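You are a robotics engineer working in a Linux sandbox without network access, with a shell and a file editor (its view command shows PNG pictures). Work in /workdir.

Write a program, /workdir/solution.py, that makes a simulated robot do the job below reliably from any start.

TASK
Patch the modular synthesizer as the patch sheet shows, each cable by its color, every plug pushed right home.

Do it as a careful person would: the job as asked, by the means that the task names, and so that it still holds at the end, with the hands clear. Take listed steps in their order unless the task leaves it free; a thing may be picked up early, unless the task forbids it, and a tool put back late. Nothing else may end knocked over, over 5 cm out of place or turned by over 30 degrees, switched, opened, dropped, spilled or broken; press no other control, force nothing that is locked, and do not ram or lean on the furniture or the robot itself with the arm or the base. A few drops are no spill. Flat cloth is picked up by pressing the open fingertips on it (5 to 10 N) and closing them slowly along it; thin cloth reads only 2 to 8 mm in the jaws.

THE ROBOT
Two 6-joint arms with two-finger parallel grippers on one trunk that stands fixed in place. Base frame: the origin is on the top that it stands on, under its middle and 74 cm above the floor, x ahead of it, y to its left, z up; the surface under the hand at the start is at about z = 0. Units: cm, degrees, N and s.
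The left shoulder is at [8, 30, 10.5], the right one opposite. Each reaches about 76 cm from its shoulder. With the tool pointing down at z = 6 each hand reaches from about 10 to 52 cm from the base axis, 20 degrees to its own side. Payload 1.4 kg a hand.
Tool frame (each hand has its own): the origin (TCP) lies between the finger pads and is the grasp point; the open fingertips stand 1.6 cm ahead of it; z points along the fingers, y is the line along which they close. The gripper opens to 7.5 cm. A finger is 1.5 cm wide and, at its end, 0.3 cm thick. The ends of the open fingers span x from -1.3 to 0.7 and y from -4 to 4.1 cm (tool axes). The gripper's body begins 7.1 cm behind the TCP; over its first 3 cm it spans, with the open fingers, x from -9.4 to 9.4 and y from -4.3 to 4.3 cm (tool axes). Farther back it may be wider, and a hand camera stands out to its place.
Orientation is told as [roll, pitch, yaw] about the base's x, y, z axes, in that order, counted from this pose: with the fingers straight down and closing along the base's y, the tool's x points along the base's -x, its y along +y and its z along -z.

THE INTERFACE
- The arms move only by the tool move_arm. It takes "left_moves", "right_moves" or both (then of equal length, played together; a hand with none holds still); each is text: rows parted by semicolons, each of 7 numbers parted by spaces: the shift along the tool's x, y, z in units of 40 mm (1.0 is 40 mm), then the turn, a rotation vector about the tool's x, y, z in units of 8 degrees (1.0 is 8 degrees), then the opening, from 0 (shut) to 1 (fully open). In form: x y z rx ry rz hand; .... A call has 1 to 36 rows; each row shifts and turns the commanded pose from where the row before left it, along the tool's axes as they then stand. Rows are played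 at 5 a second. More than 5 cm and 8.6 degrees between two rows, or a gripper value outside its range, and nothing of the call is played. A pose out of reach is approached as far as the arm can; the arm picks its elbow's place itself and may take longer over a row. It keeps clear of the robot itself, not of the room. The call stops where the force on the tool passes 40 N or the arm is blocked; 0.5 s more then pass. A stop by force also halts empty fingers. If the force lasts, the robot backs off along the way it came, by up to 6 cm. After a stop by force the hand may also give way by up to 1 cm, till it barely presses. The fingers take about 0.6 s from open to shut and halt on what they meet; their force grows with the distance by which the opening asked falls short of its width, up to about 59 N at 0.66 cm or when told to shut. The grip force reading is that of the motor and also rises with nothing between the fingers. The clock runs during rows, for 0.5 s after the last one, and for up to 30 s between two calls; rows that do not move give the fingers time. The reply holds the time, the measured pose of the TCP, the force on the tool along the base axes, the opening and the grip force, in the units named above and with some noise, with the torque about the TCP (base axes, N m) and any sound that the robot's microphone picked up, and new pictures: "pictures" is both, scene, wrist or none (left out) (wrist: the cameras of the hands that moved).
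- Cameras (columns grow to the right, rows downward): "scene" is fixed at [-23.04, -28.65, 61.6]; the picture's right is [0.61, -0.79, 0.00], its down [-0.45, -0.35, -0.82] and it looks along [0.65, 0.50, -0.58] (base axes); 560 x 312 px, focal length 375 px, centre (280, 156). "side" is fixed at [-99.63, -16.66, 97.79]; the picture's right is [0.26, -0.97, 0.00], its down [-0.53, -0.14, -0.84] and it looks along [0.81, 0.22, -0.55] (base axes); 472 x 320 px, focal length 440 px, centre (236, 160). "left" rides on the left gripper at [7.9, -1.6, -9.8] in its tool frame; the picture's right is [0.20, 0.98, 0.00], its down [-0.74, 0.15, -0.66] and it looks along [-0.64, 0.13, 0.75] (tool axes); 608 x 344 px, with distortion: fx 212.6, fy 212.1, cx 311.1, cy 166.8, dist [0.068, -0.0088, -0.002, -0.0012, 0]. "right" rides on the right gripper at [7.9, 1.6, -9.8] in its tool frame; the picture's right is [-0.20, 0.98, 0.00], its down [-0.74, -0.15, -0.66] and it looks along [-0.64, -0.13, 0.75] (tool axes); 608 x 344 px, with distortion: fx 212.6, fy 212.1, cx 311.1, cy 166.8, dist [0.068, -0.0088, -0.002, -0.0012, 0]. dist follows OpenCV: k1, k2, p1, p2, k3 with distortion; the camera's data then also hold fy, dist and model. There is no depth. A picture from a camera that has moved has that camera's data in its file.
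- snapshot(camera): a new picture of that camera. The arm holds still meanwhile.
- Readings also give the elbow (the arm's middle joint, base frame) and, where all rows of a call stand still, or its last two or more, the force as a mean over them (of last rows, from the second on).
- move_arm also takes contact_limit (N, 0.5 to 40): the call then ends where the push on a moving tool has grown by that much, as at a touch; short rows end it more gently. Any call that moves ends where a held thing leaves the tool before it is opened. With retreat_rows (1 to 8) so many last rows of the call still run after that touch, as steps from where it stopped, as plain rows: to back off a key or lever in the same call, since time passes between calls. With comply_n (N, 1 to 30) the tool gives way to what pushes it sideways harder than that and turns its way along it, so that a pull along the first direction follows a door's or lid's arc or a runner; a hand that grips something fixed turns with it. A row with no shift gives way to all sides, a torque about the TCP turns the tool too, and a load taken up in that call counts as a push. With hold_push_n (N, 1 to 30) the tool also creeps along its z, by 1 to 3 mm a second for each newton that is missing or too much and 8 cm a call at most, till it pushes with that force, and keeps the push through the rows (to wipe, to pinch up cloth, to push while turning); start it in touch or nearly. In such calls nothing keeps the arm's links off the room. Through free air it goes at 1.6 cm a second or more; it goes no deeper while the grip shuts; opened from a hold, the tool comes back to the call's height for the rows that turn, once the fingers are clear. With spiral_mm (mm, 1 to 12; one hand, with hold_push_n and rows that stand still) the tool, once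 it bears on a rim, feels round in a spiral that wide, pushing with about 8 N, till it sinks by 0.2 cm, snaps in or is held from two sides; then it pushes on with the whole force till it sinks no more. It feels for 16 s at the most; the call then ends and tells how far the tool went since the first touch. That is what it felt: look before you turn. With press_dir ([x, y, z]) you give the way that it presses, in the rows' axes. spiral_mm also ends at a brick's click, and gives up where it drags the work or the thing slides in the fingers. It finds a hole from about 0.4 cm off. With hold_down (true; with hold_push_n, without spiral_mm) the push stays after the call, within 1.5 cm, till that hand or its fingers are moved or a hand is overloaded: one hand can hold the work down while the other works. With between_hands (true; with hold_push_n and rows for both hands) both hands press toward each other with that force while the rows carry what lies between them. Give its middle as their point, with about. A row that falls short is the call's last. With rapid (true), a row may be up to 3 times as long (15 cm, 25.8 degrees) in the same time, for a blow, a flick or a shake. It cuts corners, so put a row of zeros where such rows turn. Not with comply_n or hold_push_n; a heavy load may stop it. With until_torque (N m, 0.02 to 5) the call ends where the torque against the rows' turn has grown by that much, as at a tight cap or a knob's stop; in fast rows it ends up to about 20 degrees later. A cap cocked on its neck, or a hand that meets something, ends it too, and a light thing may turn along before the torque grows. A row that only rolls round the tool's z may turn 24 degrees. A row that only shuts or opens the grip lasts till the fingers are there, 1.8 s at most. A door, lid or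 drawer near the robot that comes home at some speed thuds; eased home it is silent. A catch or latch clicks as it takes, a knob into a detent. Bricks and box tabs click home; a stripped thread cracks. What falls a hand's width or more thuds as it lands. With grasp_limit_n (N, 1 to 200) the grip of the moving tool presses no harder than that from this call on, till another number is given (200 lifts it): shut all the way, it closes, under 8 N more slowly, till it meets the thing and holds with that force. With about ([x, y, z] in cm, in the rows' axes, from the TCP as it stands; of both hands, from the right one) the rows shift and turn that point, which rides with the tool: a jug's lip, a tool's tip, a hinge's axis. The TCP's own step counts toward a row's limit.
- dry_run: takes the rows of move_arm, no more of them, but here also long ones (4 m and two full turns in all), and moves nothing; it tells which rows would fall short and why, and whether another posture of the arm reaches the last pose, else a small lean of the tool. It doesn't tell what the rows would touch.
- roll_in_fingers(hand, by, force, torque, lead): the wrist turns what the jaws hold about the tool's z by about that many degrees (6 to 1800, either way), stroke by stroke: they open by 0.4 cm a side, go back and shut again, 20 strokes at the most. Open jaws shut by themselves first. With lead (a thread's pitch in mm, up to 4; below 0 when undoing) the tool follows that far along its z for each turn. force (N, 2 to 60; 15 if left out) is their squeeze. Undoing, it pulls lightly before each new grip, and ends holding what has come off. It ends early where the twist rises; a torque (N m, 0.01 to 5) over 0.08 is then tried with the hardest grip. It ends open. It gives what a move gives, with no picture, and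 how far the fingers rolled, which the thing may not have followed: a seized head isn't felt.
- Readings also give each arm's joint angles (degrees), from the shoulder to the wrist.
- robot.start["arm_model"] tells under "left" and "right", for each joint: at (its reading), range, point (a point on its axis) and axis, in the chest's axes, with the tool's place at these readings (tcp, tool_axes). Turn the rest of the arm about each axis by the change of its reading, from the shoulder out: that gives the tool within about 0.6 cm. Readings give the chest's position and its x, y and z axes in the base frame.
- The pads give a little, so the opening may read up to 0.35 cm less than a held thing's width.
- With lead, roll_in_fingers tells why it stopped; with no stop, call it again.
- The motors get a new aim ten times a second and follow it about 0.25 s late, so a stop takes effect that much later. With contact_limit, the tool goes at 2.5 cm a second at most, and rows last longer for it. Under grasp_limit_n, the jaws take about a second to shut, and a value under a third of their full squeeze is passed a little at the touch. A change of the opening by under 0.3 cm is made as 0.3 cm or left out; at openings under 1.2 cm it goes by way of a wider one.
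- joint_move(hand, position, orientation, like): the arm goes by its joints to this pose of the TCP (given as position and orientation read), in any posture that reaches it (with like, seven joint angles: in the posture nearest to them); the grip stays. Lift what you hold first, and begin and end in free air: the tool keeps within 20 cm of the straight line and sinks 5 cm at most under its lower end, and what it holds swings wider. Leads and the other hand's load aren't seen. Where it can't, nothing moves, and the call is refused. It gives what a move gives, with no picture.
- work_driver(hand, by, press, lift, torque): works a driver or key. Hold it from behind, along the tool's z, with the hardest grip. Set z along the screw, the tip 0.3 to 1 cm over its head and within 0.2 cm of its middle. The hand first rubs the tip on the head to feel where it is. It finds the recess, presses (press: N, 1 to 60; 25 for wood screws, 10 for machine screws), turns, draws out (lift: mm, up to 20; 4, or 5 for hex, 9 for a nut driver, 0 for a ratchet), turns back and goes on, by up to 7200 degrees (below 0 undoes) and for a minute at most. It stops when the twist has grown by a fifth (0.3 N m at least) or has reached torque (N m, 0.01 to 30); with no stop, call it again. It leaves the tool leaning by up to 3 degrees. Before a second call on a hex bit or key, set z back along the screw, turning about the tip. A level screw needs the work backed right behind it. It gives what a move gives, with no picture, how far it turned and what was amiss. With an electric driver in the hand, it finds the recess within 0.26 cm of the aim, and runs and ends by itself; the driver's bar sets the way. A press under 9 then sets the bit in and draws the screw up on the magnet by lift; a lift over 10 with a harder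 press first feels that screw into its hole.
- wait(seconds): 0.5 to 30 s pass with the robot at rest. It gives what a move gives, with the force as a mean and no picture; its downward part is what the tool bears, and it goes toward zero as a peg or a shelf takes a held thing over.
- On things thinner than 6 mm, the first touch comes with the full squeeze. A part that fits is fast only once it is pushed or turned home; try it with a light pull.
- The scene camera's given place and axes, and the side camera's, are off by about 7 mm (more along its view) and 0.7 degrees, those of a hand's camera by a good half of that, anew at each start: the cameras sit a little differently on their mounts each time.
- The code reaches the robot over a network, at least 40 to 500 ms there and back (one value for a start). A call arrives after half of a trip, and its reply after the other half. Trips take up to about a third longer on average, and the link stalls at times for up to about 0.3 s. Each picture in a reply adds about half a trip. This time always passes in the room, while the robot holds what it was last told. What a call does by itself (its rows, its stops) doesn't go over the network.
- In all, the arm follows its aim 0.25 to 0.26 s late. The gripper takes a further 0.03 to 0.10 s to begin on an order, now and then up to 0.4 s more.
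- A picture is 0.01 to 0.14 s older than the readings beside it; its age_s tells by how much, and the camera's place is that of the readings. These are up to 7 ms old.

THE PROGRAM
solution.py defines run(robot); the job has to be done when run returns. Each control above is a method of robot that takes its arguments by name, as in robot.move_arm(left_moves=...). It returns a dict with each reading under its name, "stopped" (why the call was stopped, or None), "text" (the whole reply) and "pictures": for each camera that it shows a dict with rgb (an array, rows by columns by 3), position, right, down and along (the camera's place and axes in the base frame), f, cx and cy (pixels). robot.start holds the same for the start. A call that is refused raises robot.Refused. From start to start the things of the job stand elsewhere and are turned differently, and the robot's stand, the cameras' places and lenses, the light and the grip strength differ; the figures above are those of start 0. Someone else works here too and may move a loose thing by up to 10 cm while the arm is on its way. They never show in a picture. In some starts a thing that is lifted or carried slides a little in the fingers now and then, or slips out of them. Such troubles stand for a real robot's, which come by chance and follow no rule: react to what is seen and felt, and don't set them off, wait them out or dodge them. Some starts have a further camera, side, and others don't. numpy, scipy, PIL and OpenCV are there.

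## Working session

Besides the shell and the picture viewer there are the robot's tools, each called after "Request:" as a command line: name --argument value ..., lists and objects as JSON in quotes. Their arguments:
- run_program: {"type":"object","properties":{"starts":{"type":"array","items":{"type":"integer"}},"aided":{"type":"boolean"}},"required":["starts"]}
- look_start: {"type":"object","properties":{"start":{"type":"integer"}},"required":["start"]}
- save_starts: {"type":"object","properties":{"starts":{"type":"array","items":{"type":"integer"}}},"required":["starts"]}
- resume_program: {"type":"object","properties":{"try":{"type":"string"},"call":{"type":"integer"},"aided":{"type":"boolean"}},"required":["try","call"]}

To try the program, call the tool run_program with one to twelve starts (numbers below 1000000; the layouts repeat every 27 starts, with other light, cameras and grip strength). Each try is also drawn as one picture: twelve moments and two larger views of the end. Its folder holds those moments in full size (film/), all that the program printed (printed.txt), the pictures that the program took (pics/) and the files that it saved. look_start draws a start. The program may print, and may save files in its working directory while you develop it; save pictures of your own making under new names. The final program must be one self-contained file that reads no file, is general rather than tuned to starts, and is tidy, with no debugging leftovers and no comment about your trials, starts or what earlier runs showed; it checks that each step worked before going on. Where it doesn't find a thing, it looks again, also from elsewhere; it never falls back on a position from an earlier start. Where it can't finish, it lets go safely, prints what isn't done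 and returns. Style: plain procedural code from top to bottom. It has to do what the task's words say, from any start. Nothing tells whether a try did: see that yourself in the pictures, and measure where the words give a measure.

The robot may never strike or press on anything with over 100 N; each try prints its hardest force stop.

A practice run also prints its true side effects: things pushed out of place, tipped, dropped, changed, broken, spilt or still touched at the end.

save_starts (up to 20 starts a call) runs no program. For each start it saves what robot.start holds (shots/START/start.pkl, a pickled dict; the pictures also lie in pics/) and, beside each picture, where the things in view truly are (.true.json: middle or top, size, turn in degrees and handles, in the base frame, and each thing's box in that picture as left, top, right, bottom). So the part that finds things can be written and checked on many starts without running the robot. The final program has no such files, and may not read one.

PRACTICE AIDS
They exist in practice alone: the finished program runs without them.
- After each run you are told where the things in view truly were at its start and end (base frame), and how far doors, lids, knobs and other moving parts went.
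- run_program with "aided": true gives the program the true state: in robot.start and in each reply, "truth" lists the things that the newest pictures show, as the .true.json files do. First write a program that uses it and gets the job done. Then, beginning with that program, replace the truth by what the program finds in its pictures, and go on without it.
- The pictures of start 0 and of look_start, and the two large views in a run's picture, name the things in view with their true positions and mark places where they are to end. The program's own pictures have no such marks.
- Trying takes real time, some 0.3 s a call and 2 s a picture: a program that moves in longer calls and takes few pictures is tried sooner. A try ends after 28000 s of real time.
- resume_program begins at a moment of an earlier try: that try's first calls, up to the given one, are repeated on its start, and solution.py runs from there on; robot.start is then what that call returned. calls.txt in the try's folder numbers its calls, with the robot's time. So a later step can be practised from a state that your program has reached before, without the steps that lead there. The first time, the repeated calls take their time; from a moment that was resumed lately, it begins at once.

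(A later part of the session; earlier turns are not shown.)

```bash
cd /workdir; cat src/e_room.py src/k_take.py
```

```text
# ---------------------------------------------------------------- keeping clear of things

# A finger's sections in tool axes: z, the x of its rear edge, its thickness.
FINGER = ((1.55, -0.65, 0.25), (0.7, -1.5, 0.4), (-0.3, -2.3, 0.55), (-1.4, -3.1, 0.75), (-3.2, -4.3, 1.55),
          (-5.3, -5.5, 2.4))
FINGER_FRONT = 0.35
FULL_GAP = 7.5
# Balls around the arm's links: the link, a place in its axes counted from its end, a radius with some to spare.
ARM_BALLS = np.array([(1, 0, 0, -13, 5), (1, 0, 0, 0, 5.5), (2, 0, 0, -24, 5), (2, 0, 0, -16, 4.5), (2, 0, 0, -8, 4.5),
                      (2, 0, 0, 0, 5), (3, -5.5, 0, 0, 4.2), (3, 0, 0, 0, 4.2)])


def other(arm):
    return RIGHT if arm is LEFT else LEFT


@lru_cache(maxsize=128)
def hand_balls(side, gap):
    """Balls (x, y, z, radius) in tool axes that stand for the fingers, and those for the rest of the hand."""
    fingers = [(x, sign * (gap + thick) / 2, z - min(thick / 2, 0.2), thick / 2) for z, rear, thick in FINGER
               for x in (FINGER_FRONT - thick / 2, rear + thick / 2) for sign in (1, -1)]
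    fingers += [(-9.3, y, -5.5, 0.8) for y in (-3.6, 0, 3.6)]
    body = [(x, y, -8.3, 2.1) for x in (-7.6, -4.2, -0.8) for y in (-2.7, 0, 2.7)] + [(-4.4, 0, -12.3, 3.8)]
    camera = [(x, -1.6 * side * x / 8.5, -10.9, r) for x, r in ((1.5, 1.1), (3.5, 1.1), (5.5, 1.1), (8.5, 2.0))]
    return np.array(fingers), np.array(body + camera)


def robot_balls(arm, q, gap):
    """Centres and radii of the balls of the fingers, the hand and the arm, in this order."""
    places, frames = chain(arm, q)
    own = np.vstack(hand_balls(arm.side, round(gap, 1)))
    links = ARM_BALLS[:, 0].astype(int)
    on_hand = places[..., 5:, :] + own[:, :3] @ np.swapaxes(frames[..., 5, :, :], -1, -2)
    on_arm = places[..., links, :] + np.einsum("...kab,kb->...ka", frames[..., links, :, :], ARM_BALLS[:, 1:4])
    return np.float32(np.concatenate([on_hand, on_arm], -2)), np.float32(np.r_[own[:, 3], ARM_BALLS[:, 4]])


def box_distance(local, low, high):
    excess = [np.maximum(low[k] - local[..., k], local[..., k] - high[k]) for k in range(3)]
    outside = np.sqrt(sum(np.maximum(e, 0) ** 2 for e in excess))
    return outside + np.minimum(np.maximum(np.maximum(excess[0], excess[1]), excess[2]), 0)


def rod_distance(points, start, end):
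    offsets, way = points - np.float32(start), np.float32(end) - np.float32(start)
    along, span = offsets @ way, float(way @ way) + 1e-9
    share = np.clip(along / span, 0, 1)
    return np.sqrt(np.maximum(np.einsum("...a,...a", offsets, offsets) - share * (2 * along - share * span), 0))


def in_axes(plane, points):
    return (points - np.float32(plane[0])) @ np.float32(plane[1])


def synth_distance(points):
    local = in_axes(world.panel, points)
    case = box_distance(local, (-20.3, -6.8, -9), (20.3, 6.8, 0))
    return np.minimum(case, box_distance(local, (-18, 4.1, -9), (18, 5.9, 1.5)))


def floor_under(points):
    """The height of what lies below points: the panel or the table."""
    return PANEL_HEIGHT * (np.abs(in_axes(world.panel, points)[..., :2]) < (20.3, 6.8)).all(-1)


def room_distance(points, wall):
    """Distance to the synthesizer, the sheet and the wall behind it, and the robot's pole."""
    local = in_axes(world.room, points)
    leaning = in_axes(((0, 7.5, -PANEL_HEIGHT), about_axis(0, -31)), local)
    return np.minimum.reduce([synth_distance(points), wall - local[..., 1],
                              box_distance(leaning, (-28, 0, -10), (28, 30, 32)),
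                              rod_distance(points, (0, 0, 0), (0, 0, 7)) - 5.9,
                              rod_distance(points, (0, 0, 7), (-18, 0, 80)) - 5.5])


def foot_distance(points):
    """Distance to the nearer of the arms' feet, from which the robot keeps its tools."""
    return np.minimum(*(length(points - arm.drawn.base * [1, 1, 0]) for arm in ARMS))


def arm_rods(arm, q):
    """An arm as obstacles for the other, generously."""
    places, frames = chain(arm, q)
    tool = places[5] + np.array([[-1, 0, -1], [-4.4, 0, -8], [8.5, 0, -10.7]]) @ frames[5].T
    return [(arm.base * [1, 1, 0], arm.base, 7), (places[0], places[1], 7), (places[1], places[2], 8.5),
            (places[2], tool[1], 9), (tool[1], tool[0], 6.5), (tool[1], tool[2], 4), *trailing_cord(arm, q)]


def jack_place(jack):
    return on_plane(world.panel, JACK_UV[jack])


def standing_rods(skip=None):
    """The plugs that stand in their jacks, as obstacles."""
    return [(jack_place(jack), jack_place(jack) + UP * 3.4, 0.6) for jack in world.filled if jack != skip]


def cord_rods():
    """The standing plugs with the cords that rise from them, which could catch in the back of the hand."""
    return [(start, end + UP * 6, 2.5) for start, end, _ in standing_rods()]


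def tether(colour):
    """The place of the jack that holds a cable's other plug, or None."""
    return next((jack_place(jack) for jack, owner in world.filled.items() if owner == colour), None)


def trailing_cord(arm, q):
    """Roughly where the cord of the plug that an arm holds will hang, as obstacles for the other arm."""
    if arm.held is None:
        return []
    (p, R), end = tool_pose(arm, q), tether(arm.colour)
    start, way = p + R @ arm.held[:3], R @ arm.held[3:]
    if end is None:
        knots = [start, start - 8 * way, (start - 14 * way) * [1, 1, 0]]
    else:
        slack = np.clip((34 - length(end - start)) / 2.5, 2, 9)
        knots = [start, start - (2 + slack) * way, end + (4 + slack) * UP, end]
    return [(a, b, 3.5) for a, b in zip(knots, knots[1:])]


def clearance(arm, q, gap, rods, floor=None):
    """The least distance of the arm to the room, the other arm and rods, for one posture or many.

    The fingers may touch a floor of a given height.
    """
    centres, radii = robot_balls(arm, q, gap)
    raised, fingers = centres.copy(), slice(len(hand_balls(1, 1)[0]))
    if floor is not None:
        raised[..., fingers, 2] = np.maximum(raised[..., fingers, 2], floor + radii[fingers] + (1.2 if floor else 3))
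    distance = np.minimum(room_distance(raised, arm.wall), raised[..., 2])
    for start, end, radius in rods + other(arm).at_rest:
        distance = np.minimum(distance, rod_distance(centres, start, end) - radius)
    hand = slice(0, -len(ARM_BALLS))
    own_base = rod_distance(centres[..., hand, :], arm.base * [1, 1, 0], arm.base + UP * 3) - 7 - radii[hand]
    wrist_out = ((centres[..., -1, :] - arm.base) * heading(q[..., 0])).sum(-1) - 4
    return np.minimum.reduce([(distance - radii).min(-1), own_base.min(-1), wrist_out])


def among_cords(arm, q):
    """How deep the hand is where cords lie or arch over the panel, or how far it hoists or strains a held cable."""
    p = tool_pose(arm, q)[0]
    depth = 10 - p[..., 2] if arm.held is None else np.abs(p[..., 2] - 13) - 3
    if world.filled:
        top = 18 if arm.held is None else 8
        depth = np.maximum(depth, -box_distance(in_axes(world.panel, p), (-27, -16, -20), (27, 14, top)))
    if arm.held is not None and tether(arm.colour) is not None:
        depth = np.maximum(depth, 5 * (length(p - tether(arm.colour)) - 24))
    return np.maximum(depth, 0)


def effort(a, b):
    """The rows that a joint move takes, roughly."""
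    return length((b - a) * [0.22, 0.2, 0.17, 0.12, 0.12, 0.12])


def between(a, b, count):
    return a + (b - a) * np.linspace(0, 1, count + 1)[1:, None]


def waypoints(arm, ends):
    """Postures that a way between two ends might lead through."""
    p, R = tool_pose(arm, ends)
    inward = unit((arm.base - p) * [1, 1, 0])
    raised = [joints_of(arm, p + UP * up + inward * back, R)
              for up, back in ((6, 0), (12, 0), (12, 8), (20, 4), (6, 10))]
    tucked = [ends * [1, 0, 0, 0, 0.5, 0.5] + [0, *bend, 0, 0]
              for bend in ((-15, 85, 75), (-35, 110, 60), (0, 60, 75), (-20, 60, 20))]
    strewn = world.dice.uniform(ends.min(0) - 35, ends.max(0) + 35, (30, 6))
    return np.clip(np.vstack([*raised, *tucked, strewn]), JOINT_LOW + 4, JOINT_HIGH - 4)


def plan_path(arm, start, goal):
    """Postures that lead from start to goal clear of everything and, where it can be done, of the cords."""
    ends, rods = np.array([start, goal]), standing_rods() + arm_rods(other(arm), other(arm).q)
    margins = np.minimum(clearance(arm, ends, arm.width, rods) - 0.4, 2.5)
    vias = waypoints(arm, ends)
    nodes = np.vstack([ends, vias[clearance(arm, vias, arm.width, rods) > 2.5]])
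    steps = effort(nodes[:, None], nodes)
    sweep = nodes[:, None, None] + (nodes - nodes[:, None])[:, :, None] * np.linspace(0.1, 0.9, 5)[:, None]
    costs = steps * (1 + 0.35 * among_cords(arm, sweep).mean(-1)) + 1.5
    checked = set()
    while True:
        total, after = dijkstra(costs, indices=1, return_predecessors=True)
        if np.isinf(total[0]):
            return None
        route = [0]
        while route[-1] != 1:
            route.append(after[route[-1]])
        unchecked = [edge for edge in zip(route, route[1:]) if edge not in checked]
        if not unchecked:
            return list(nodes[route[1:]])
        a, b = unchecked[0]
        checked.add((a, b))
        path = between(nodes[a], nodes[b], int(steps[a, b] * 2.5) + 2)
        wanted = np.minimum(margins[:, None] + 0.3 * effort(ends[:, None], path), 2.5).min(0)
        if (clearance(arm, path, arm.width, rods) < wanted).any():
            costs[a, b] = costs[b, a] = 0


# ---------------------------------------------------------------- finding and taking plugs

SURE = 0.6  # the likeness from which on a thing counts as a plug
LIKELY = 0.42  # that of a plug that touches its twin, or of a loop of cord


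def likely_spots(colour):
    """Places to look at for a loose plug of a colour, the likeliest first."""
    if colour in world.last_seen:
        yield world.last_seen[colour]
    for name in world.fixed_cameras:
        for plug, _ in find_plugs([snapshot(name)], colour, flat=True)[:1]:
            yield plug[:3]
    for uv in ((0, -20), (-27, -27), (27, -27), (0, -2), (-32, -8), (32, -8), (0, -40)):
        yield on_plane(world.panel, uv) * [1, 1, 0]


def plugs_near(spot, colour):
    """The loose plugs of a colour that are found by looking at a spot and along their cord, seen from two sides.

    A plug that fits only fairly counts if two pairs of views agree on it.
    """
    views, before = [look_at(handiest(spot), spot, (24, 30, 38), (50, 70, 88))], []
    for _ in range(4):
        found = find_plugs(views[-2:], colour)
        if len(views) > 1 and found:
            best, top = found[0]
            agreed = any(length(plug[:3] - best[:3]) < 0.5 and plug[3:] @ best[3:] > 0.94 for plug, _ in before)
            if top > (LIKELY if agreed else SURE):
                least, world.search_views = min(SURE, 0.8 * top), views[-2:]
                world.vague = [plug for plug, score in found if LIKELY < score <= least]
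                return [sharpened(views[-2:], colour, plug) for plug, score in found if score > least]
            before = found
        found = found or find_plugs(views[-1:], colour)
        spot = found[0][0][:3] if found else cord_exit(views[-1], colour)
        if spot is None:
            break
        if found:
            way = azimuth_of(found[0][0][3:])
            views.append(look_at(handiest(spot), spot, (18, 23, 29), (30, 42, 55), views[-2:], (way - 90, way + 90)))
        else:
            views.append(look_at(handiest(spot), spot, (30, 38), (50, 70, 88), views[-1:]))
    return []


def neighbours(colour):
    """What else the last search showed of loose plugs; where those of other colours are is noted for later."""
    plugs = list(world.vague)
    for own in (own for own in COLOURS if own != colour):
        for plug, score in find_plugs(world.search_views, own, flat=True):
            plugs.append(plug)
            if score > 0.8:
                world.last_seen.setdefault(own, plug[:3])
    return plugs


def locate(colour):
    for spot in likely_spots(colour):
        with suppress(RuntimeError):
            plugs = plugs_near(spot, colour)
            if plugs:
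                world.last_seen[colour] = plugs[0][:3]
                return plugs
    return []


def repetition(grasp):
    """A cost for a grasp on a plug that was tried before and still lies there, the more so if it is much the same."""
    return sum(4 + 6 * (tried.arm is grasp.arm and tried.R[:, 2] @ grasp.R[:, 2] > 0.94)
               for tried in world.tried if math.dist(tried.plug[:3], grasp.plug[:3]) < 2.5)


def choose_grasp(plugs, colour, costs, whim):
    """The best grasp on one of the plugs; one that no insertion can follow costs more. Whim varies the choice."""
    options, detour, around = [], 14 if tether(colour) is None else 25, plugs + neighbours(colour)
    for arm, plug in product(ARMS, plugs):
        loose = [near for near in around if 0.8 < length(near[:3] - plug[:3]) < 15]
        wide = 3.0 if lies_flat(plug) else 3.8
        jaws = [(wide, skew, 0) for skew in range(-60, 61, 20)] + [(NARROW_GAP, 0, aside) for aside in (-0.45, 0, 0.45)]
        for gap, skew, aside in jaws:
            bias = 2 * (gap < wide) + world.dice.uniform(0, 4 * whim)
            for grasp in grasps(arm, plug, loose, gap, skew, aside):
                onward = costs[arm.name].get(grasp.slant, detour + 0.03 * angle_between(grasp.R[:, 2], -UP))
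                options.append((grasp.cost + onward + repetition(grasp) + bias + world.dice.uniform(0, whim), grasp))
    if not options:
        raise RuntimeError("the plug is out of reach")
    world.tried.append(min(options, key=lambda option: option[0])[1])
    return world.tried[-1]


def swing(a, b):
    """The least rotation that takes one direction to another."""
    return turn(unit(np.cross(a, b)) * angle_between(a, b))


def held_plug(arm):
    p, R = true_pose(arm)
    return np.r_[p + R @ arm.held[:3], R @ arm.held[3:]]


def hold(arm, plug):
    """Notes that the hand holds a plug that is so placed now."""
    p, R = true_pose(arm)
    arm.held = np.r_[(plug[:3] - p) @ R, plug[3:] @ R]


def check_held(arm):
    """Corrects the held plug's place by the hand's own camera, as far as that can tell: not along the line of sight."""
    view = see(arm)
    plug, side = held_plug(arm), true_pose(arm)[1][:, 1]
    across = unit(np.cross(plug[:3] - view["p"], side))
    plug, score = adjusted(view, arm.colour, plug, [shifting(0.5 * across), shifting(0.08 * side)])
    if score > 0.25:
        hold(arm, plug)


def close_on(arm, plug, grounded):
    """Shuts the fingers on a plug, which grounded fingertips pick up from what it lies on, and checks the grip."""
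    p, R = true_pose(arm)
    arm.held = None
    grip(arm, 0, picture=True)
    if not 0.85 < arm.width < 1.35:
        raise RuntimeError("the fingers did not close on the plug's body")
    lifted = grounded * (lowest_finger(p, R, 1.1, slice(4)) - floor_under(plug[:3]))
    arm.held = normal_plugs(np.r_[(plug[:3] + lifted * UP - p) @ R, plug[3:] @ R] * [1, 0, 1, 1, 0, 1])
    arm.taken_towards = azimuth_of(plug[3:])
    check_held(arm)
    if slant_of(arm.held) > 0 and not -0.7 < lead_of(arm.held) < 1.45:
        arm.held = None
        raise RuntimeError("the grip is too near an end of the plug")
    withdraw(arm, 4)


def pick_up(arm, plug, R, aside, halt):
    """Brings the open fingers around a plug, looking at it anew now and at a halt on the way, and lifts it."""
    for off in (halt, 0):
        view = see(arm)
        normal = UP if lies_flat(plug) else unit(plug[:3] - view["p"])
        refit, score = refit_plug(view, arm.colour, plug, normal)
        for slide in (-1.5, 1.5):
            slid, better = refit_plug(view, arm.colour, plug + shifting(slide * plug[3:]), normal)
            if better > score + 0.1:
                refit, score = slid, better
        if score < 0.3:
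            raise RuntimeError("the plug is not where it was")
        plug, R = refit, swing(plug[3:], refit[3:]) @ R
        place, short = grasp_place(plug, R, arm.gap, aside)
        if off or short:
            follow(arm, line_to(arm, place + off * way_out(R), R), speed=0.3, picture=off > 0)
        else:
            reach(arm, place, R)
    grounded = lies_flat(plug) and short > 0
    if grounded:
        press(arm, true_pose(arm)[0], [(0.3, 0, 0.7), (0.6, 0, 0.7), (0.6, 0, 0.7)])
    close_on(arm, plug, grounded)


def take(grasp, colour):
    arm, plug, R = grasp.arm, grasp.plug, grasp.R
    take_turn(arm)
    arm.gap, arm.colour = grasp.gap, colour
    travel(arm, [joints_of(arm, grasp_place(plug, R, grasp.gap, grasp.aside)[0] + 5 * way_out(R), R)], picture=True)
    pick_up(arm, plug, R, grasp.aside, 2.2)


def clutter(colour, points):
    """How much of other cables the last search showed around points on the table, from 0 to 1."""
    ring, most = np.vstack([heading(np.arange(0, 360, 15)) * radius for radius in (1, 2, 3, 4)]), 0
    for view in world.search_views:
        shown = np.max([tint(view, c) for c in COLOURS if c != colour], 0) * view["free"]
        most = np.maximum(most, sample(shown, project(view, points[:, None] + ring)).mean(1) ** 0.5)
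    return most


def table_spots(colour):
    """Open places on the table for a plug of a colour, and a cost for each; more where it was set down in vain."""
    spots = np.column_stack(grid(np.arange(4, 56, 2.5), np.arange(-62, 63, 2.5), [PLUG_RADIUS]))
    local = in_axes(world.panel, spots)
    near = (np.abs(local[:, 0]) < 42) & (local[:, 1] > -42)
    spots = spots[near & (synth_distance(spots) > 5) & (foot_distance(spots) > 16)]
    if tether(colour) is None:
        strain = 0
    else:
        spots = spots[length(spots - tether(colour)) < 30]
        strain = 0.5 * np.maximum(length(spots - tether(colour)) - 19, 0)
    used = sum(3 * np.exp(-(length(spots - spot) / 9) ** 2) for spot in world.used_spots)
    return spots, strain + used + 6 * clutter(colour, spots) + world.dice.uniform(0, 0.7, len(spots))


def take_anew(arm):
    """Sets the held plug flat on the table, tilts the hand over it and takes it again, at a useful slant."""
    plug, (spots, cost) = held_plug(arm), table_spots(arm.colour)
    lead, pivot = lead_of(arm.held), pivot_of(arm.held)
    index, azimuth = grid(range(len(spots)), np.arange(0, 360, 15))
    spots, cost = spots[index.astype(int)], cost[index.astype(int)]
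    tilts = np.linspace(90 - min(angle_between(arm.held[3:], UP), 130), 90 - FLAT_SLANT, 13)
    R = pointing(azimuth[:, None], tilts, 180)
    p = spots[:, None] - R @ pivot
    p[..., 2] -= lowest_finger(p, R, 1.1)
    q = joints_of(arm, p[:, ::6], R[:, ::6])
    cost += 0.08 * length(spots - plug[:3]) + 0.2 * np.maximum(12 - joint_room(q).min(1), 0)
    cost += 0.02 * np.abs(q[:, -1, 4])
    cost += 0.02 * angle_between(heading(azimuth), heading(arm.taken_towards))
    if tether(arm.colour) is not None:  # with its cord in a slight bow, the plug lies still when it is let go
        cost += 0.12 * np.abs(angle_between(heading(azimuth), (spots - tether(arm.colour)) * [1, 1, 0]) - 35)
    fit = np.flatnonzero(joint_room(q).min(1) > 5)
    fit = fit[np.argsort(cost[fit])[:1500]]
    fit = fit[clearance(arm, q[fit], 1.6, cord_rods(), 0).min(1) > 1.5][:12]
    best = fit[travel(arm, joints_of(arm, p[fit, 0] + 3 * UP, R[fit, 0]), picture=True)]
    world.used_spots.append(spots[best])
    see(arm)
    follow(arm, line_to(arm, p[best, 0] + 0.3 * UP, R[best, 0]), speed=0.3)
    grip(arm, 0, squeeze=LIGHT_SQUEEZE)
    rows = [0, 0, *range(len(tilts)), -1, -1]
    bear(arm, p[best, rows] - 0.2 * UP, R[best, rows], 3)
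    (p, R), way = true_pose(arm), heading(azimuth[best])
    arm.held, world.last_seen[arm.colour] = None, spots[best]
    grip(arm, NARROW_GAP, picture=True)
    lying = np.r_[(p + R @ pivot + lead * way)[:2], PLUG_RADIUS, way]
    pick_up(arm, lying, pointing(azimuth[best], tilts[-1], 180), 0, 0.3)


def flat_grasp_costs(plugs, costs):
    """Roughly, what it would cost to take and insert each of many plugs that lie on the table."""
    best, azimuth = np.full(len(plugs), 30.0), azimuth_of(plugs[:, 3:])
    for arm, slant in product(ARMS, (FLAT_SLANT, 90)):
        R = pointing(azimuth[:, None] + [-20, 0, 20], 90 - slant, 180)
        q = joints_of(arm, plugs[:, None, :3] + UP, R)
        cramped = np.maximum(12 - joint_room(q).min(1), 0)
        cramped += 4 * np.maximum(2.5 - clearance(arm, q[:, 1], 3.0, [], 0), 0)
        best = np.minimum(best, costs[arm.name].get(slant, 30) + 0.5 * cramped)
    return best


def level_axes(held, azimuth):
    """Tool axes that have a held plug as nearly level as the table allows, with its pin towards an azimuth."""
    slant = slant_of(held)
    if slant > 0:
        return pointing(azimuth, np.clip(90 - slant, -45, 28), 180)
    return pointing(azimuth, np.clip(90 + slant, -28, 45))


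def lay_down(arm, costs):
    """Draws the held plug to a place on the table where it can be taken for its jack, and lets it go."""
    plug, colour, (spots, cost) = held_plug(arm), arm.colour, table_spots(arm.colour)
    index, twist = grid(range(len(spots)), (0, -40, 40))
    spots, cost = spots[index.astype(int)], cost[index.astype(int)]
    drags = (spots - plug[:3]) * [1, 1, 0]
    swerve = (azimuth_of(drags) - arm.taken_towards + 180) % 360 - 180
    azimuth = arm.taken_towards + swerve * (1 - np.exp(-length(drags) / 12)) + twist
    R = level_axes(arm.held, azimuth)
    p = spots - R @ arm.held[:3]
    p[:, 2] -= np.minimum(lowest_finger(p, R, 1.2), (p + R @ (arm.held[:3] + TIP * arm.held[3:]))[:, 2]) - 0.5
    cost += flat_grasp_costs(np.hstack([spots, heading(azimuth)]), costs) + 0.06 * length(drags)
    cost += 0.015 * np.abs(swerve) + 0.06 * np.abs(twist) + np.maximum(8 - length(drags), 0)
    ahead = p + UP * 3 - unit(drags) * np.minimum(length(drags) / 2, 8)[:, None]
    q, before = joints_of(arm, p, R), joints_of(arm, ahead, R)
    fit = np.flatnonzero(np.minimum(joint_room(q), joint_room(before)) > 5)
    fit = fit[np.minimum(*(clearance(arm, x[fit], 3.0, cord_rods(), 0) for x in (q, before))) > 1]
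    fit = fit[np.argsort(cost[fit])[:12]]
    best = fit[travel(arm, before[fit])]
    world.used_spots.append(spots[best])
    follow(arm, line_to(arm, p[best], R[best]), speed=0.4)
    grip(arm, 3.0)
    arm.held, world.last_seen[colour] = None, spots[best]
    withdraw(arm, 5)


def stands_in(plug, jack):
    return rod_distance(plug[:3], jack_place(jack), jack_place(jack) + 3 * UP) < 0.8 and plug[5] < -0.8


def fetch(colour, jack, whim):
    """Gets a plug into a hand that can insert it, first moving or turning it if it lies awkwardly.

    Returns that arm, or None if the plug seems to stand in the jack already.
    """
    costs = {arm.name: insertion_costs(arm, jack) for arm in ARMS}
    for moves in range(4):
        plugs = locate(colour)
        if not plugs or any(stands_in(plug, jack) for plug in plugs):
            world.filled[jack] = colour
            world.doubtful.add(jack)
            return None
        grasp = choose_grasp(plugs, colour, costs, whim + 0.5 * moves)
        take(grasp, colour)
        if grasp.slant in costs[grasp.arm.name]:
            if grasp.slant in STEEP_SLANTS:
                take_anew(grasp.arm)
            return grasp.arm
        lay_down(grasp.arm, costs)
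    raise RuntimeError("the plug will not lie within reach")
```

```bash
cd /workdir; cat src/l_insert.py src/z_run.py; ls runs/044_start124/pics | tr '\n' ' ' | cut -c1-2500; echo; ls runs/044_start131/pics | tail -40 | tr '\n' ' '
```

```text
# ---------------------------------------------------------------- inserting plugs

HOVER = 0.8  # the tip's height over the panel from which it is set down
AT_ODDS = 0.7  # so much of a shift that one hand sees in the other comes from the errors of their calibrations
HARDEST = 35  # N
STROKES = (0.35, -0.55, 0.7, -0.85, 1.0, -1.1, 0.6)  # the joints' play and give take up about half a centimetre of each


def tip_of(arm):
    plug = held_plug(arm)
    return plug[:3] + TIP * plug[3:]


def read_height(arm):
    """The tip's height by the readings alone, which a new calibration doesn't change."""
    p, R = tool_pose(arm.drawn, arm.q)
    return p[2] + R[2] @ (arm.held[:3] + TIP * arm.held[3:])


def showing_postures(arm, jack, whim):
    """Postures for an arm to hold its plug in front of a jack, and for the other to see it half from the side."""
    helper = other(arm)
    along, back, height, swerve, tilt, roll = grid(range(-21, 22, 7), (17, 23), (8, 12),
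                                                   (-30, 0, 30), (30, 50, 70), range(-60, 61, 30))
    spots = on_plane(world.panel, np.column_stack([JACK_UV[jack][0] + along, -back])) + UP * height[:, None]
    R = pointing(azimuth_of(spots - arm.base) + swerve, tilt, roll)
    q = joints_of(arm, spots - R @ arm.held[:3], R)
    cost = 0.15 * np.abs(along) + among_cords(arm, q) + 0.1 * effort(q, arm.q) + 0.02 * np.abs(roll)
    cost += world.dice.uniform(0, 1, len(q))
    own, sign, spin = grid(free_postures(arm, q, standing_rods()), (1, -1), np.arange(0, 360, 30))
    own, face = own.astype(int), np.cross(arm.held[3:], [0, 1, 0])
    outward = np.einsum("nab,nb->na", R[own], 0.64 * face + 0.77 * sign[:, None] * [0, 1, 0])
    elevation = 90 - angle_between(outward, UP)
    looks = sighting(helper, spots[own], 19, azimuth_of(-outward), elevation, spin)[0]
    cost = cost[own] + among_cords(helper, looks) + 0.1 * effort(looks, helper.q) + 0.2 * np.maximum(25 - elevation, 0)
    backdrop = spots[own] - outward * (spots[own, 2:] / np.maximum(outward[:, 2:], 0.25))
    cost += 5 * (in_axes(world.panel, backdrop)[:, 1] > -6) + world.dice.uniform(0, whim, len(cost))
    if tether(arm.colour) is not None:
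        cost += 3 * np.maximum((outward * unit(tether(arm.colour) - spots[own])).sum(1), 0)
    fit = np.flatnonzero(joint_room(looks) > 8)
    for index in fit[np.argsort(cost[fit])[:2000]]:
        if clearance(helper, looks[index], helper.width, standing_rods() + arm_rods(arm, q[own[index]])) > 0.5:
            return q[own[index]], looks[index]
    raise RuntimeError("the plug can't be shown to the other hand")


def seen_in_fingers(arm, view):
    """The held plug as the other hand's view shows it, and how well it fits there."""
    (p, R), plug, free = true_pose(arm), held_plug(arm), view["free"]
    near = finger_shapes(arm.width, np.sign((view["p"] - p) @ R[:, 1]))
    fit, way, face = plug, plug[3:], np.cross(plug[3:], R[:, 1])
    for spread in (0.6, 0.25):
        view["free"] = free * uncovered(view, [p + AT_ODDS * (fit - plug)[:3] + shape @ R.T for shape in near])
        changes = spread * np.array([shifting(way), shifting(face), tilting(face / 3)])
        fit, score = adjusted(view, arm.colour, fit, changes)
    odds = AT_ODDS * (fit[:3] - plug[:3] - lead_of(arm.held) * (fit[3:] - way))
    return fit - shifting((odds @ way) * way + np.clip(odds @ face, -0.45, 0.45) * face), score


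def size_up(arm, jack, whim):
    """Measures how the plug sits in the fingers, which the hand's own camera can't tell, with the other's."""
    helper = other(arm)
    for attempt, enough in enumerate((0.45, 0.33, 0.21)):
        posture, look = showing_postures(arm, jack, whim + 6 * attempt)
        travel(arm, [posture])
        if arm.width < 0.85:
            raise RuntimeError("the plug has slipped")
        helper.parked, helper.gap = False, 0.3
        travel(helper, [look], picture=True)
        view = hand_view(helper)
        park(helper)
        plug, score = seen_in_fingers(arm, view)
        if score > enough:
            hold(arm, plug)
            return
    raise RuntimeError("the plug is not to be seen in the fingers")


def set_down(arm, target, azimuth, rub):
    """Sets the tip down on the panel and maybe rubs it sideways, to drop into a hole nearby; tells where it ends."""
    hover = HOVER if rub else 2 * HOVER
    follow(arm, line_to(arm, *upright_pose(arm.held, target + UP * hover, azimuth)), speed=0.3, picture=True)
    see(arm)
    for _ in range(3):
        tip = tip_of(arm)
        fall = joint_ways(arm, tip)[1]
        miss = target + fall * hover / fall[2] - tip
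        if length(miss - fall * miss[2] / fall[2]) > (0.08 if rub else 0.4) or abs(miss[2]) > 0.4:
            nudge(arm, tip, miss)
    sink = tip_of(arm)[2] - target[2] + (0.35 if rub else 0.7)
    steps = [(sink * share, 0, 0.7) for share in np.linspace(0.3, 1, 4 if rub else 7)]
    steps += [(sink, 0, 2.5 if rub else 1.5)] * 2
    if rub:
        steps += [(sink, stroke, 2.5) for stroke in STROKES for _ in range(3)]
        steps += [(sink, 0, push) for push in (2.5, 5, 6, 6, 6)]
    if not press(arm, tip_of(arm), steps) or arm.width < 0.85:
        raise RuntimeError("the plug has slipped")
    relax(arm, picture=True)
    see(arm)
    return tip_of(arm)


def find_jack(arm, jack, azimuth):
    """Feels for a jack with the tip, along the line of sight, where pictures tell least; tells whether it sank in."""
    place = jack_place(jack)
    level = set_down(arm, place + heading(azimuth + 90), azimuth, rub=False)[2] - PANEL_HEIGHT
    on_panel = read_height(arm)
    for offset in (0, 0.27, -0.27, 0, 0.55, -0.55):
        if abs(level) > 0.8:
            break
        miss = set_down(arm, place + (offset - 0.1) * heading(azimuth) + level * UP, azimuth, rub=True) - place
        sunk = on_panel - read_height(arm)
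        if sunk < 0.2:
            level, on_panel = miss[2], read_height(arm)
        elif abs(miss @ heading(azimuth + 90)) < 0.35:
            hold(arm, np.r_[place + UP * (TIP - sunk), -UP])
            return True
    return False


def insert(arm, jack, whim):
    """Brings the tip of the held plug into a jack; returns the hand's azimuth."""
    for attempt in range(3):
        size_up(arm, jack, 6 * attempt)
        azimuths, costs = insertions(arm, arm.held, jack)
        azimuths = azimuths[np.argsort(costs + world.dice.uniform(0, 2 * whim + attempt, len(costs)))]
        if slant_of(arm.held) > 71 or not len(azimuths):
            take_anew(arm)
            continue
        track_panel()
        above = joints_of(arm, *upright_pose(arm.held, jack_place(jack) + UP * 4.5, azimuths))
        azimuth = azimuths[travel(arm, above, picture=True)]
        check_held(arm)
        if find_jack(arm, jack, azimuth):
            world.filled[jack] = arm.colour
            world.home.discard(jack)
            return azimuth
        withdraw(arm, 4)
    raise RuntimeError("the plug did not find the jack")


def stand_up(arm, jack, azimuth):
    """Works the pin into the jack's mouth, then turns the hand up over the lightly held plug, to push harder there."""
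    grip(arm, 0, squeeze=LIGHT_SQUEEZE)
    p, R = true_pose(arm)
    sways = 0.2 * np.sin(np.radians(np.arange(0, 721, 45)))
    most = min(0.9 * strength(arm, true_joints(arm), p), 12)
    bear(arm, p + sways[:, None] * heading(azimuth), R, np.linspace(6, most, len(sways)))
    relax(arm)
    (p, R), pivot = true_pose(arm), pivot_of(arm.held)
    turns = np.linspace(0, angle_between(R[:, 2], -UP) - pushing_slant(arm, jack, np.array([azimuth]))[0][0], 10)
    axes = np.array([turn(heading(azimuth + 90) * angle) @ R for angle in turns])
    bear(arm, p + R @ pivot - axes @ pivot, axes, 4)
    relax(arm)
    p, R = true_pose(arm)
    hold(arm, np.r_[p + R @ pivot - lead_of(arm.held) * UP, -UP])


def push_in(arm, jack):
    """Pushes ever harder, rocking about the pin, until the plug snaps home or the arm can do no more; lets it go."""
    most, place = min(strength(arm, true_joints(arm), jack_place(jack)), FIRM), jack_place(jack)
    grip(arm, 0, squeeze=30)
    start = true_pose(arm)[0]
    for stage, (share, rock) in enumerate(((0.45, 5), (0.7, 3.5), (1, 0), (0.9, 3), (1.4, 0))):
        p, R = true_pose(arm)
        if world.snapped or not arm.in_step or arm.width < 0.85 or length((p - start)[:2]) > 2:
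            break
        if stage == 3:
            grip(arm, 0)
        if rock:
            turns = np.array([turn(R[:, 1] * rock * wave) for wave in np.sin(np.radians(np.arange(0, 361, 22.5)))])
            bear(arm, place + turns @ (p - place), turns @ R, share * most)
        else:
            press(arm, place, [(0.1, 0.1 * (-1) ** (row // 2), min(share * most, HARDEST)) for row in range(7)])
    relax(arm)
    if not world.snapped and arm.held is not None:
        miss = tip_of(arm) - place
        if length(miss[:2]) > 1.2 or not 0.4 < -miss[2] < 1.9:
            del world.filled[jack]
            raise RuntimeError("the plug is not in the jack")
    if world.snapped and not arm.in_step:  # a plug that snaps just as the arm is stopped is pushed again, to be sure
        world.snapped = False
        world.home.add(jack)
    grip(arm, 2.6)
    arm.held = None


def pushing_pose(arm, jack, azimuth):
    slant = pushing_slant(arm, jack, np.array([azimuth]))[0][0]
    return upright_pose(held_at(slant), jack_place(jack) - UP * 0.6, azimuth)


def reach_for_standing(jack):
    """Brings open fingers over the plug that stands in a jack; returns the arm and the hand's azimuth."""
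    options = [(cost + world.dice.uniform(0, 1.5), arm.side, azimuth) for arm in ARMS for slant in (24, 36)
               for azimuth, cost in zip(*insertions(arm, held_at(slant), jack))]
    if not options:
        raise RuntimeError("the jack is out of reach")
    _, side, azimuth = min(options)
    arm = LEFT if side == LEFT.side else RIGHT
    take_turn(arm)
    arm.gap = 2.6
    p, R = pushing_pose(arm, jack, azimuth)
    travel(arm, [joints_of(arm, p + 5 * way_out(R), R)], picture=True)
    see(arm)
    return arm, azimuth


def regrip(arm, jack, azimuth):
    """Takes a plug that stands in its jack from more above, where the arm can push harder."""
    get_in_step(arm)
    follow(arm, line_to(arm, *pushing_pose(arm, jack, azimuth)), speed=0.4, picture=True)
    see(arm)
    reach(arm, *pushing_pose(arm, jack, azimuth))
    grip(arm, 0)
    if 0.85 < arm.width < 1.5:
        return
    if jack in world.doubtful:
        world.last_seen[world.filled.pop(jack)] = jack_place(jack)
    world.doubtful ^= {jack}
    raise RuntimeError("the fingers found no plug in the jack")


def pull_out(arm, jack, azimuth):
    """Draws a plug that will not go home out of its jack, for a new beginning."""
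    regrip(arm, jack, azimuth)
    p, R = true_pose(arm)
    bear(arm, p + UP * np.linspace(0.3, 3, 10)[:, None], R, -6)
    relax(arm)
    if true_pose(arm)[0][2] - p[2] > 1.8 and arm.width > 0.85:
        arm.held, arm.colour, arm.taken_towards = np.r_[PINCH - LEAD * R[2], -R[2]], world.filled.pop(jack), azimuth


def plug_in(colour, jack, whim):
    """Puts a plug of a colour into a jack, unless one stands there, and pushes it until it snaps home."""
    world.snapped = False
    track_panel()
    stood = jack in world.filled
    arm = None if stood else fetch(colour, jack, whim)
    if arm:
        azimuth = insert(arm, jack, whim)
        stand_up(arm, jack, azimuth)
        push_in(arm, jack)
    else:
        arm, azimuth = reach_for_standing(jack)
    for _ in range(2):
        if not world.snapped:
            regrip(arm, jack, azimuth)
            push_in(arm, jack)
    world.last_seen[colour] = on_plane(world.panel, (JACK_UV[jack][0], -15)) * [1, 1, 0]
    if not (world.snapped or jack in world.home):
        if stood:
            pull_out(arm, jack, azimuth)
        raise RuntimeError("the plug did not snap home")
    withdraw(arm, 5)


def back_off(arm, jack):
    """After a mishap, the hand lays down what it holds, or else lets it go, and rises."""
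    for _ in range(2):
        if arm.held is not None and arm.width > 0.5 and jack not in world.filled:
            with suppress(RuntimeError):
                withdraw(arm, 4)
                take_turn(arm)
                lay_down(arm, {each.name: insertion_costs(each, jack) for each in ARMS})
                return
    if arm.held is not None:
        world.last_seen[arm.colour], arm.held = true_pose(arm)[0] * [1, 1, 0], None
    get_in_step(arm)
    relax(arm)
    grip(arm, max(arm.gap, 2.6))
    if among_cords(arm, true_joints(arm)) > 0:
        with suppress(RuntimeError):
            withdraw(arm, 5)


def connect(colour, jack):
    """Tries several times to get a plug home in a jack; tells whether it did."""
    world.used_spots = []
    for attempt in range(8 if world.mishaps < 30 else 1):
        try:
            plug_in(colour, jack, whim=0.6 * attempt)
            return True
        except RuntimeError:
            world.mishaps += 1
            for arm in (arm for arm in ARMS if not arm.parked):
                back_off(arm, jack)
        if world.snapped:
            return True
    return False


def emptied():
    """Those of the filled jacks that two looks from above show empty, with nothing of their plug's colour over them."""
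    views, jacks = [], []
    for _ in range(3):
        views.append(look_at(handiest(world.panel[0]), all_jacks(), (32, 38), (50, 65), views))
    for jack, colour in world.filled.items():
        body = jack_place(jack) + UP * np.linspace(0.5, 2.5, 5)[:, None]
        open_in = [view for view in views if "marks" in view and length(view["marks"][0] - JACK_UV[jack]).min() < 0.1]
        if len(open_in) > 1 and max(sample(tint(view, colour), project(view, body)).mean() for view in open_in) < 0.3:
            jacks.append(jack)
    return jacks


def patch(wanted, undone):
    """Plugs in what is undone, and strikes off what it has done; then goes over the panel once more."""
    for _ in range(2):
        for jack in list(undone):
            if connect(wanted[jack], jack):
                undone.remove(jack)
                world.home.add(jack)
        with suppress(RuntimeError):
            for jack in emptied():
                del world.filled[jack]
                undone += [jack] * (jack not in undone)
        if not undone:
            return


def run(robot):
    begin(robot)
    try:
        wanted = prepare()
    except RuntimeError as trouble:
        print(f"Nothing is patched: {trouble}.")
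        return
    undone = list(wanted)
    try:
        patch(wanted, undone)
        for arm in ARMS:
            with suppress(RuntimeError):
                take_turn(arm)
    except InterruptedError as trouble:
        print(f"Stopped with open jaws: {trouble}.")
    for row, column in undone:
        print(f"Not done: the {wanted[row, column]} plug in {row}put {column % 2 + 1} of the {MODULES[column // 2]}.")
000_left.json 000_left.png 000_right.json 000_right.png 000_scene.json 000_scene.png 000_side.json 000_side.png 001_scene.json 001_scene.png 002_side.json 002_side.png 005_left.json 005_left.png 006_left.json 006_left.png 008_left.json 008_left.png 012_right.json 012_right.png 014_right.json 014_right.png 015_right.json 015_right.png 017_right.json 017_right.png 019_scene.json 019_scene.png 020_scene.json 020_scene.png 021_side.json 021_side.png 022_right.json 022_right.png 023_right.json 023_right.png 025_right.json 025_right.png 027_right.json 027_right.png 028_right.json 028_right.png 032_right.json 032_right.png 037_left.json 037_left.png 041_scene.json 041_scene.png 042_right.json 042_right.png 043_right.json 043_right.png 047_right.json 047_right.png 049_right.json 049_right.png 053_right.json 053_right.png 054_right.json 054_right.png 058_right.json 058_right.png 059_right.json 059_right.png 063_right.json 063_right.png 078_scene.json 078_scene.png 079_right.json 079_right.png 080_right.json 080_right.png 081_right.json 081_right.png 083_right.json 083_right.png 085_right.json 085_right.png 087_right.json 087_right.png 092_right.json 092_right.png 093_right.json 093_right.png 097_right.json 097_right.png 101_left.json 101_left.png 103_scene.json 103_scene.png 104_right.json 104_right.png 105_right.json 105_right.png 108_right.json 108_right.png 109_right.json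 109_right.png 114_right.json 114_right.png 128_scene.json 128_scene.png 129_scene.json 129_scene.png 130_right.json 130_right.png 131_right.json 131_right.png 132_right.json 132_right.png 133_right.json 133_right.png 135_right.json 135_right.png 138_right.json 138_right.png 141_left.json 141_left.png 144_scene.json 144_scene.png 145_right.json 145_right.png 146_right.json 146_right.png 148_right.json 148_right.png 149_right.json 149_right.png 154_right.json 154_right.png 167_scene.json 167_scene.png 168_right.json 168_right.png 169_right.json 169_right.png 170_right.json 170_right.png 171_right.json 171_right.png 173_right.json 173_right.png 177_left.json 177_left.png 179_scene.json 179_scene.png 180_right.json 180_right.png 181_right.json 181_right.png 183_right.json 183_right.png 184_right.json 184_right.png 190_right.json 190_right.png 191_right.json 191_right.png 195_right.json 195_right.png 196_right.json 196_right.png 201_right.json 201_right.png 214_scene.json 214_scene.png 215_scene.json 215_scene.png 216_right.json 216_right.png 217_right.json 217_right.png 218_right.json 218_right.png

665_right.json 665_right.png 667_left.json 667_left.png 669_left.json 669_left.png 672_right.json 672_right.png 677_scene.json 677_scene.png 683_scene.json 683_scene.png 689_scene.json 689_scene.png 695_scene.json 695_scene.png 701_scene.json 701_scene.png 707_scene.json 707_scene.png 714_right.json 714_right.png 715_scene.json 715_scene.png 721_scene.json 721_scene.png 727_scene.json 727_scene.png 733_scene.json 733_scene.png 739_scene.json 739_scene.png 745_scene.json 745_scene.png 751_scene.json 751_scene.png 757_scene.json 757_scene.png 764_right.json 764_right.png 
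```

```bash
cd /workdir; ls runs/044_start124/pics | grep png | awk -F_ '$1>=250 && $1<=380' | tr '\n' ' '; echo; ls runs/044_start131/pics | grep png | awk -F_ '$1>=590 && $1<=680' | tr '\n' ' '; echo; cat runs/044_start124/pics/222_right.json 2>/dev/null | head -c 600; ls runs/044_start124/film; grep -n "stopped\|Stopped\|out of reach" runs/042_start97/notes.txt | head -20; ls runs/042_start97
```

```text
259_scene.png 260_right.png 261_right.png 262_right.png 263_right.png 265_right.png 268_left.png 271_scene.png 272_right.png 273_right.png 275_right.png 276_right.png 281_right.png 282_right.png 286_right.png 287_right.png 290_right.png 302_scene.png 303_scene.png 304_right.png 305_right.png 306_right.png 307_right.png 311_scene.png 312_right.png 313_right.png 314_right.png 318_scene.png 320_right.png 321_right.png 322_right.png 323_right.png 327_scene.png 328_right.png 329_right.png 330_right.png 331_right.png 333_right.png 337_scene.png 338_right.png 339_right.png 340_right.png 341_right.png 345_scene.png 346_right.png 347_right.png 348_right.png 349_right.png 353_scene.png 354_right.png 355_right.png 356_right.png 357_right.png 360_right.png 364_scene.png 365_right.png 366_right.png 367_right.png 368_scene.png 370_right.png 371_right.png 372_right.png 373_right.png 377_scene.png 378_right.png 379_right.png 380_right.png 
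590_left.png 591_left.png 592_left.png 593_left.png 594_left.png 595_left.png 596_left.png 597_left.png 598_left.png 599_left.png 600_left.png 602_right.png 604_right.png 605_right.png 606_right.png 607_right.png 609_left.png 610_left.png 611_left.png 612_left.png 614_right.png 616_left.png 617_left.png 624_scene.png 625_left.png 626_left.png 627_left.png 628_left.png 629_left.png 630_scene.png 631_left.png 632_left.png 633_left.png 634_left.png 635_left.png 636_side.png 637_left.png 638_left.png 641_left.png 642_left.png 644_left.png 645_left.png 646_left.png 647_left.png 649_left.png 650_left.png 651_left.png 652_left.png 653_left.png 654_left.png 655_left.png 656_left.png 657_left.png 658_left.png 660_right.png 661_right.png 662_right.png 663_right.png 664_right.png 665_right.png 667_left.png 669_left.png 672_right.png 677_scene.png 
{"position": [14.36, -1.95, 11.26], "right": [-0.9104, 0.411, 0.0463], "down": [0.3152, 0.6168, 0.7212], "along": [0.2679, 0.6712, -0.6911], "f": 212.6, "cx": 311.1, "cy": 166.8, "fy": 212.1, "dist": [0.068, -0.0088, -0.002, -0.0012, 0], "model": "radial", "age_s": 0.09}00_0s.png
01_86s.png
02_224s.png
03_393s.png
04_577s.png
05_725s.png
06_879s.png
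07_981s.png
08_1145s.png
09_1273s.png
10_1441s.png
11_1651s.png
515:[304 t822] STOP stopped in row 9 (right hand): the force on the tool passed its limit at 40 N (the readings are from after the stop); the commanded pose is now the measured one []
516:[304 t825] take [<right s90 t23 c5.0 [ 61.91 -51.45   0.6   -0.4   -0.92   0.  ]> blue] RAISED the arm was stopped
517:[304 t825] plug_in [blue [out 4]] RAISED the arm was stopped
566:[323 t865] take [<right s44 t35 c1.4 [ 64.53 -54.41   1.38   0.13  -0.96  -0.23]> blue] RAISED a pose is out of reach
567:[323 t865] plug_in [blue [out 4]] RAISED a pose is out of reach
568:[326 t867] STOP stopped in row 10 (right hand): the force on the tool passed its limit at 40 N (the readings are from after the stop); the commanded pose is now the measured one []
590:[331 t884] take [<right s56 t35 c6.2 [ 59.62 -53.34   0.6   -0.38  -0.93   0.  ]> blue] RAISED a pose is out of reach
591:[331 t884] plug_in [blue [out 4]] RAISED a pose is out of reach
910:[528 t1409] STOP stopped in row 8 (right hand): the arm was blocked (hand on something outside); the commanded pose is now the measured one []
calls.txt
film
film.png
log.pkl
notes.txt
pics
printed.txt
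snaps.pkl
solution.py
```

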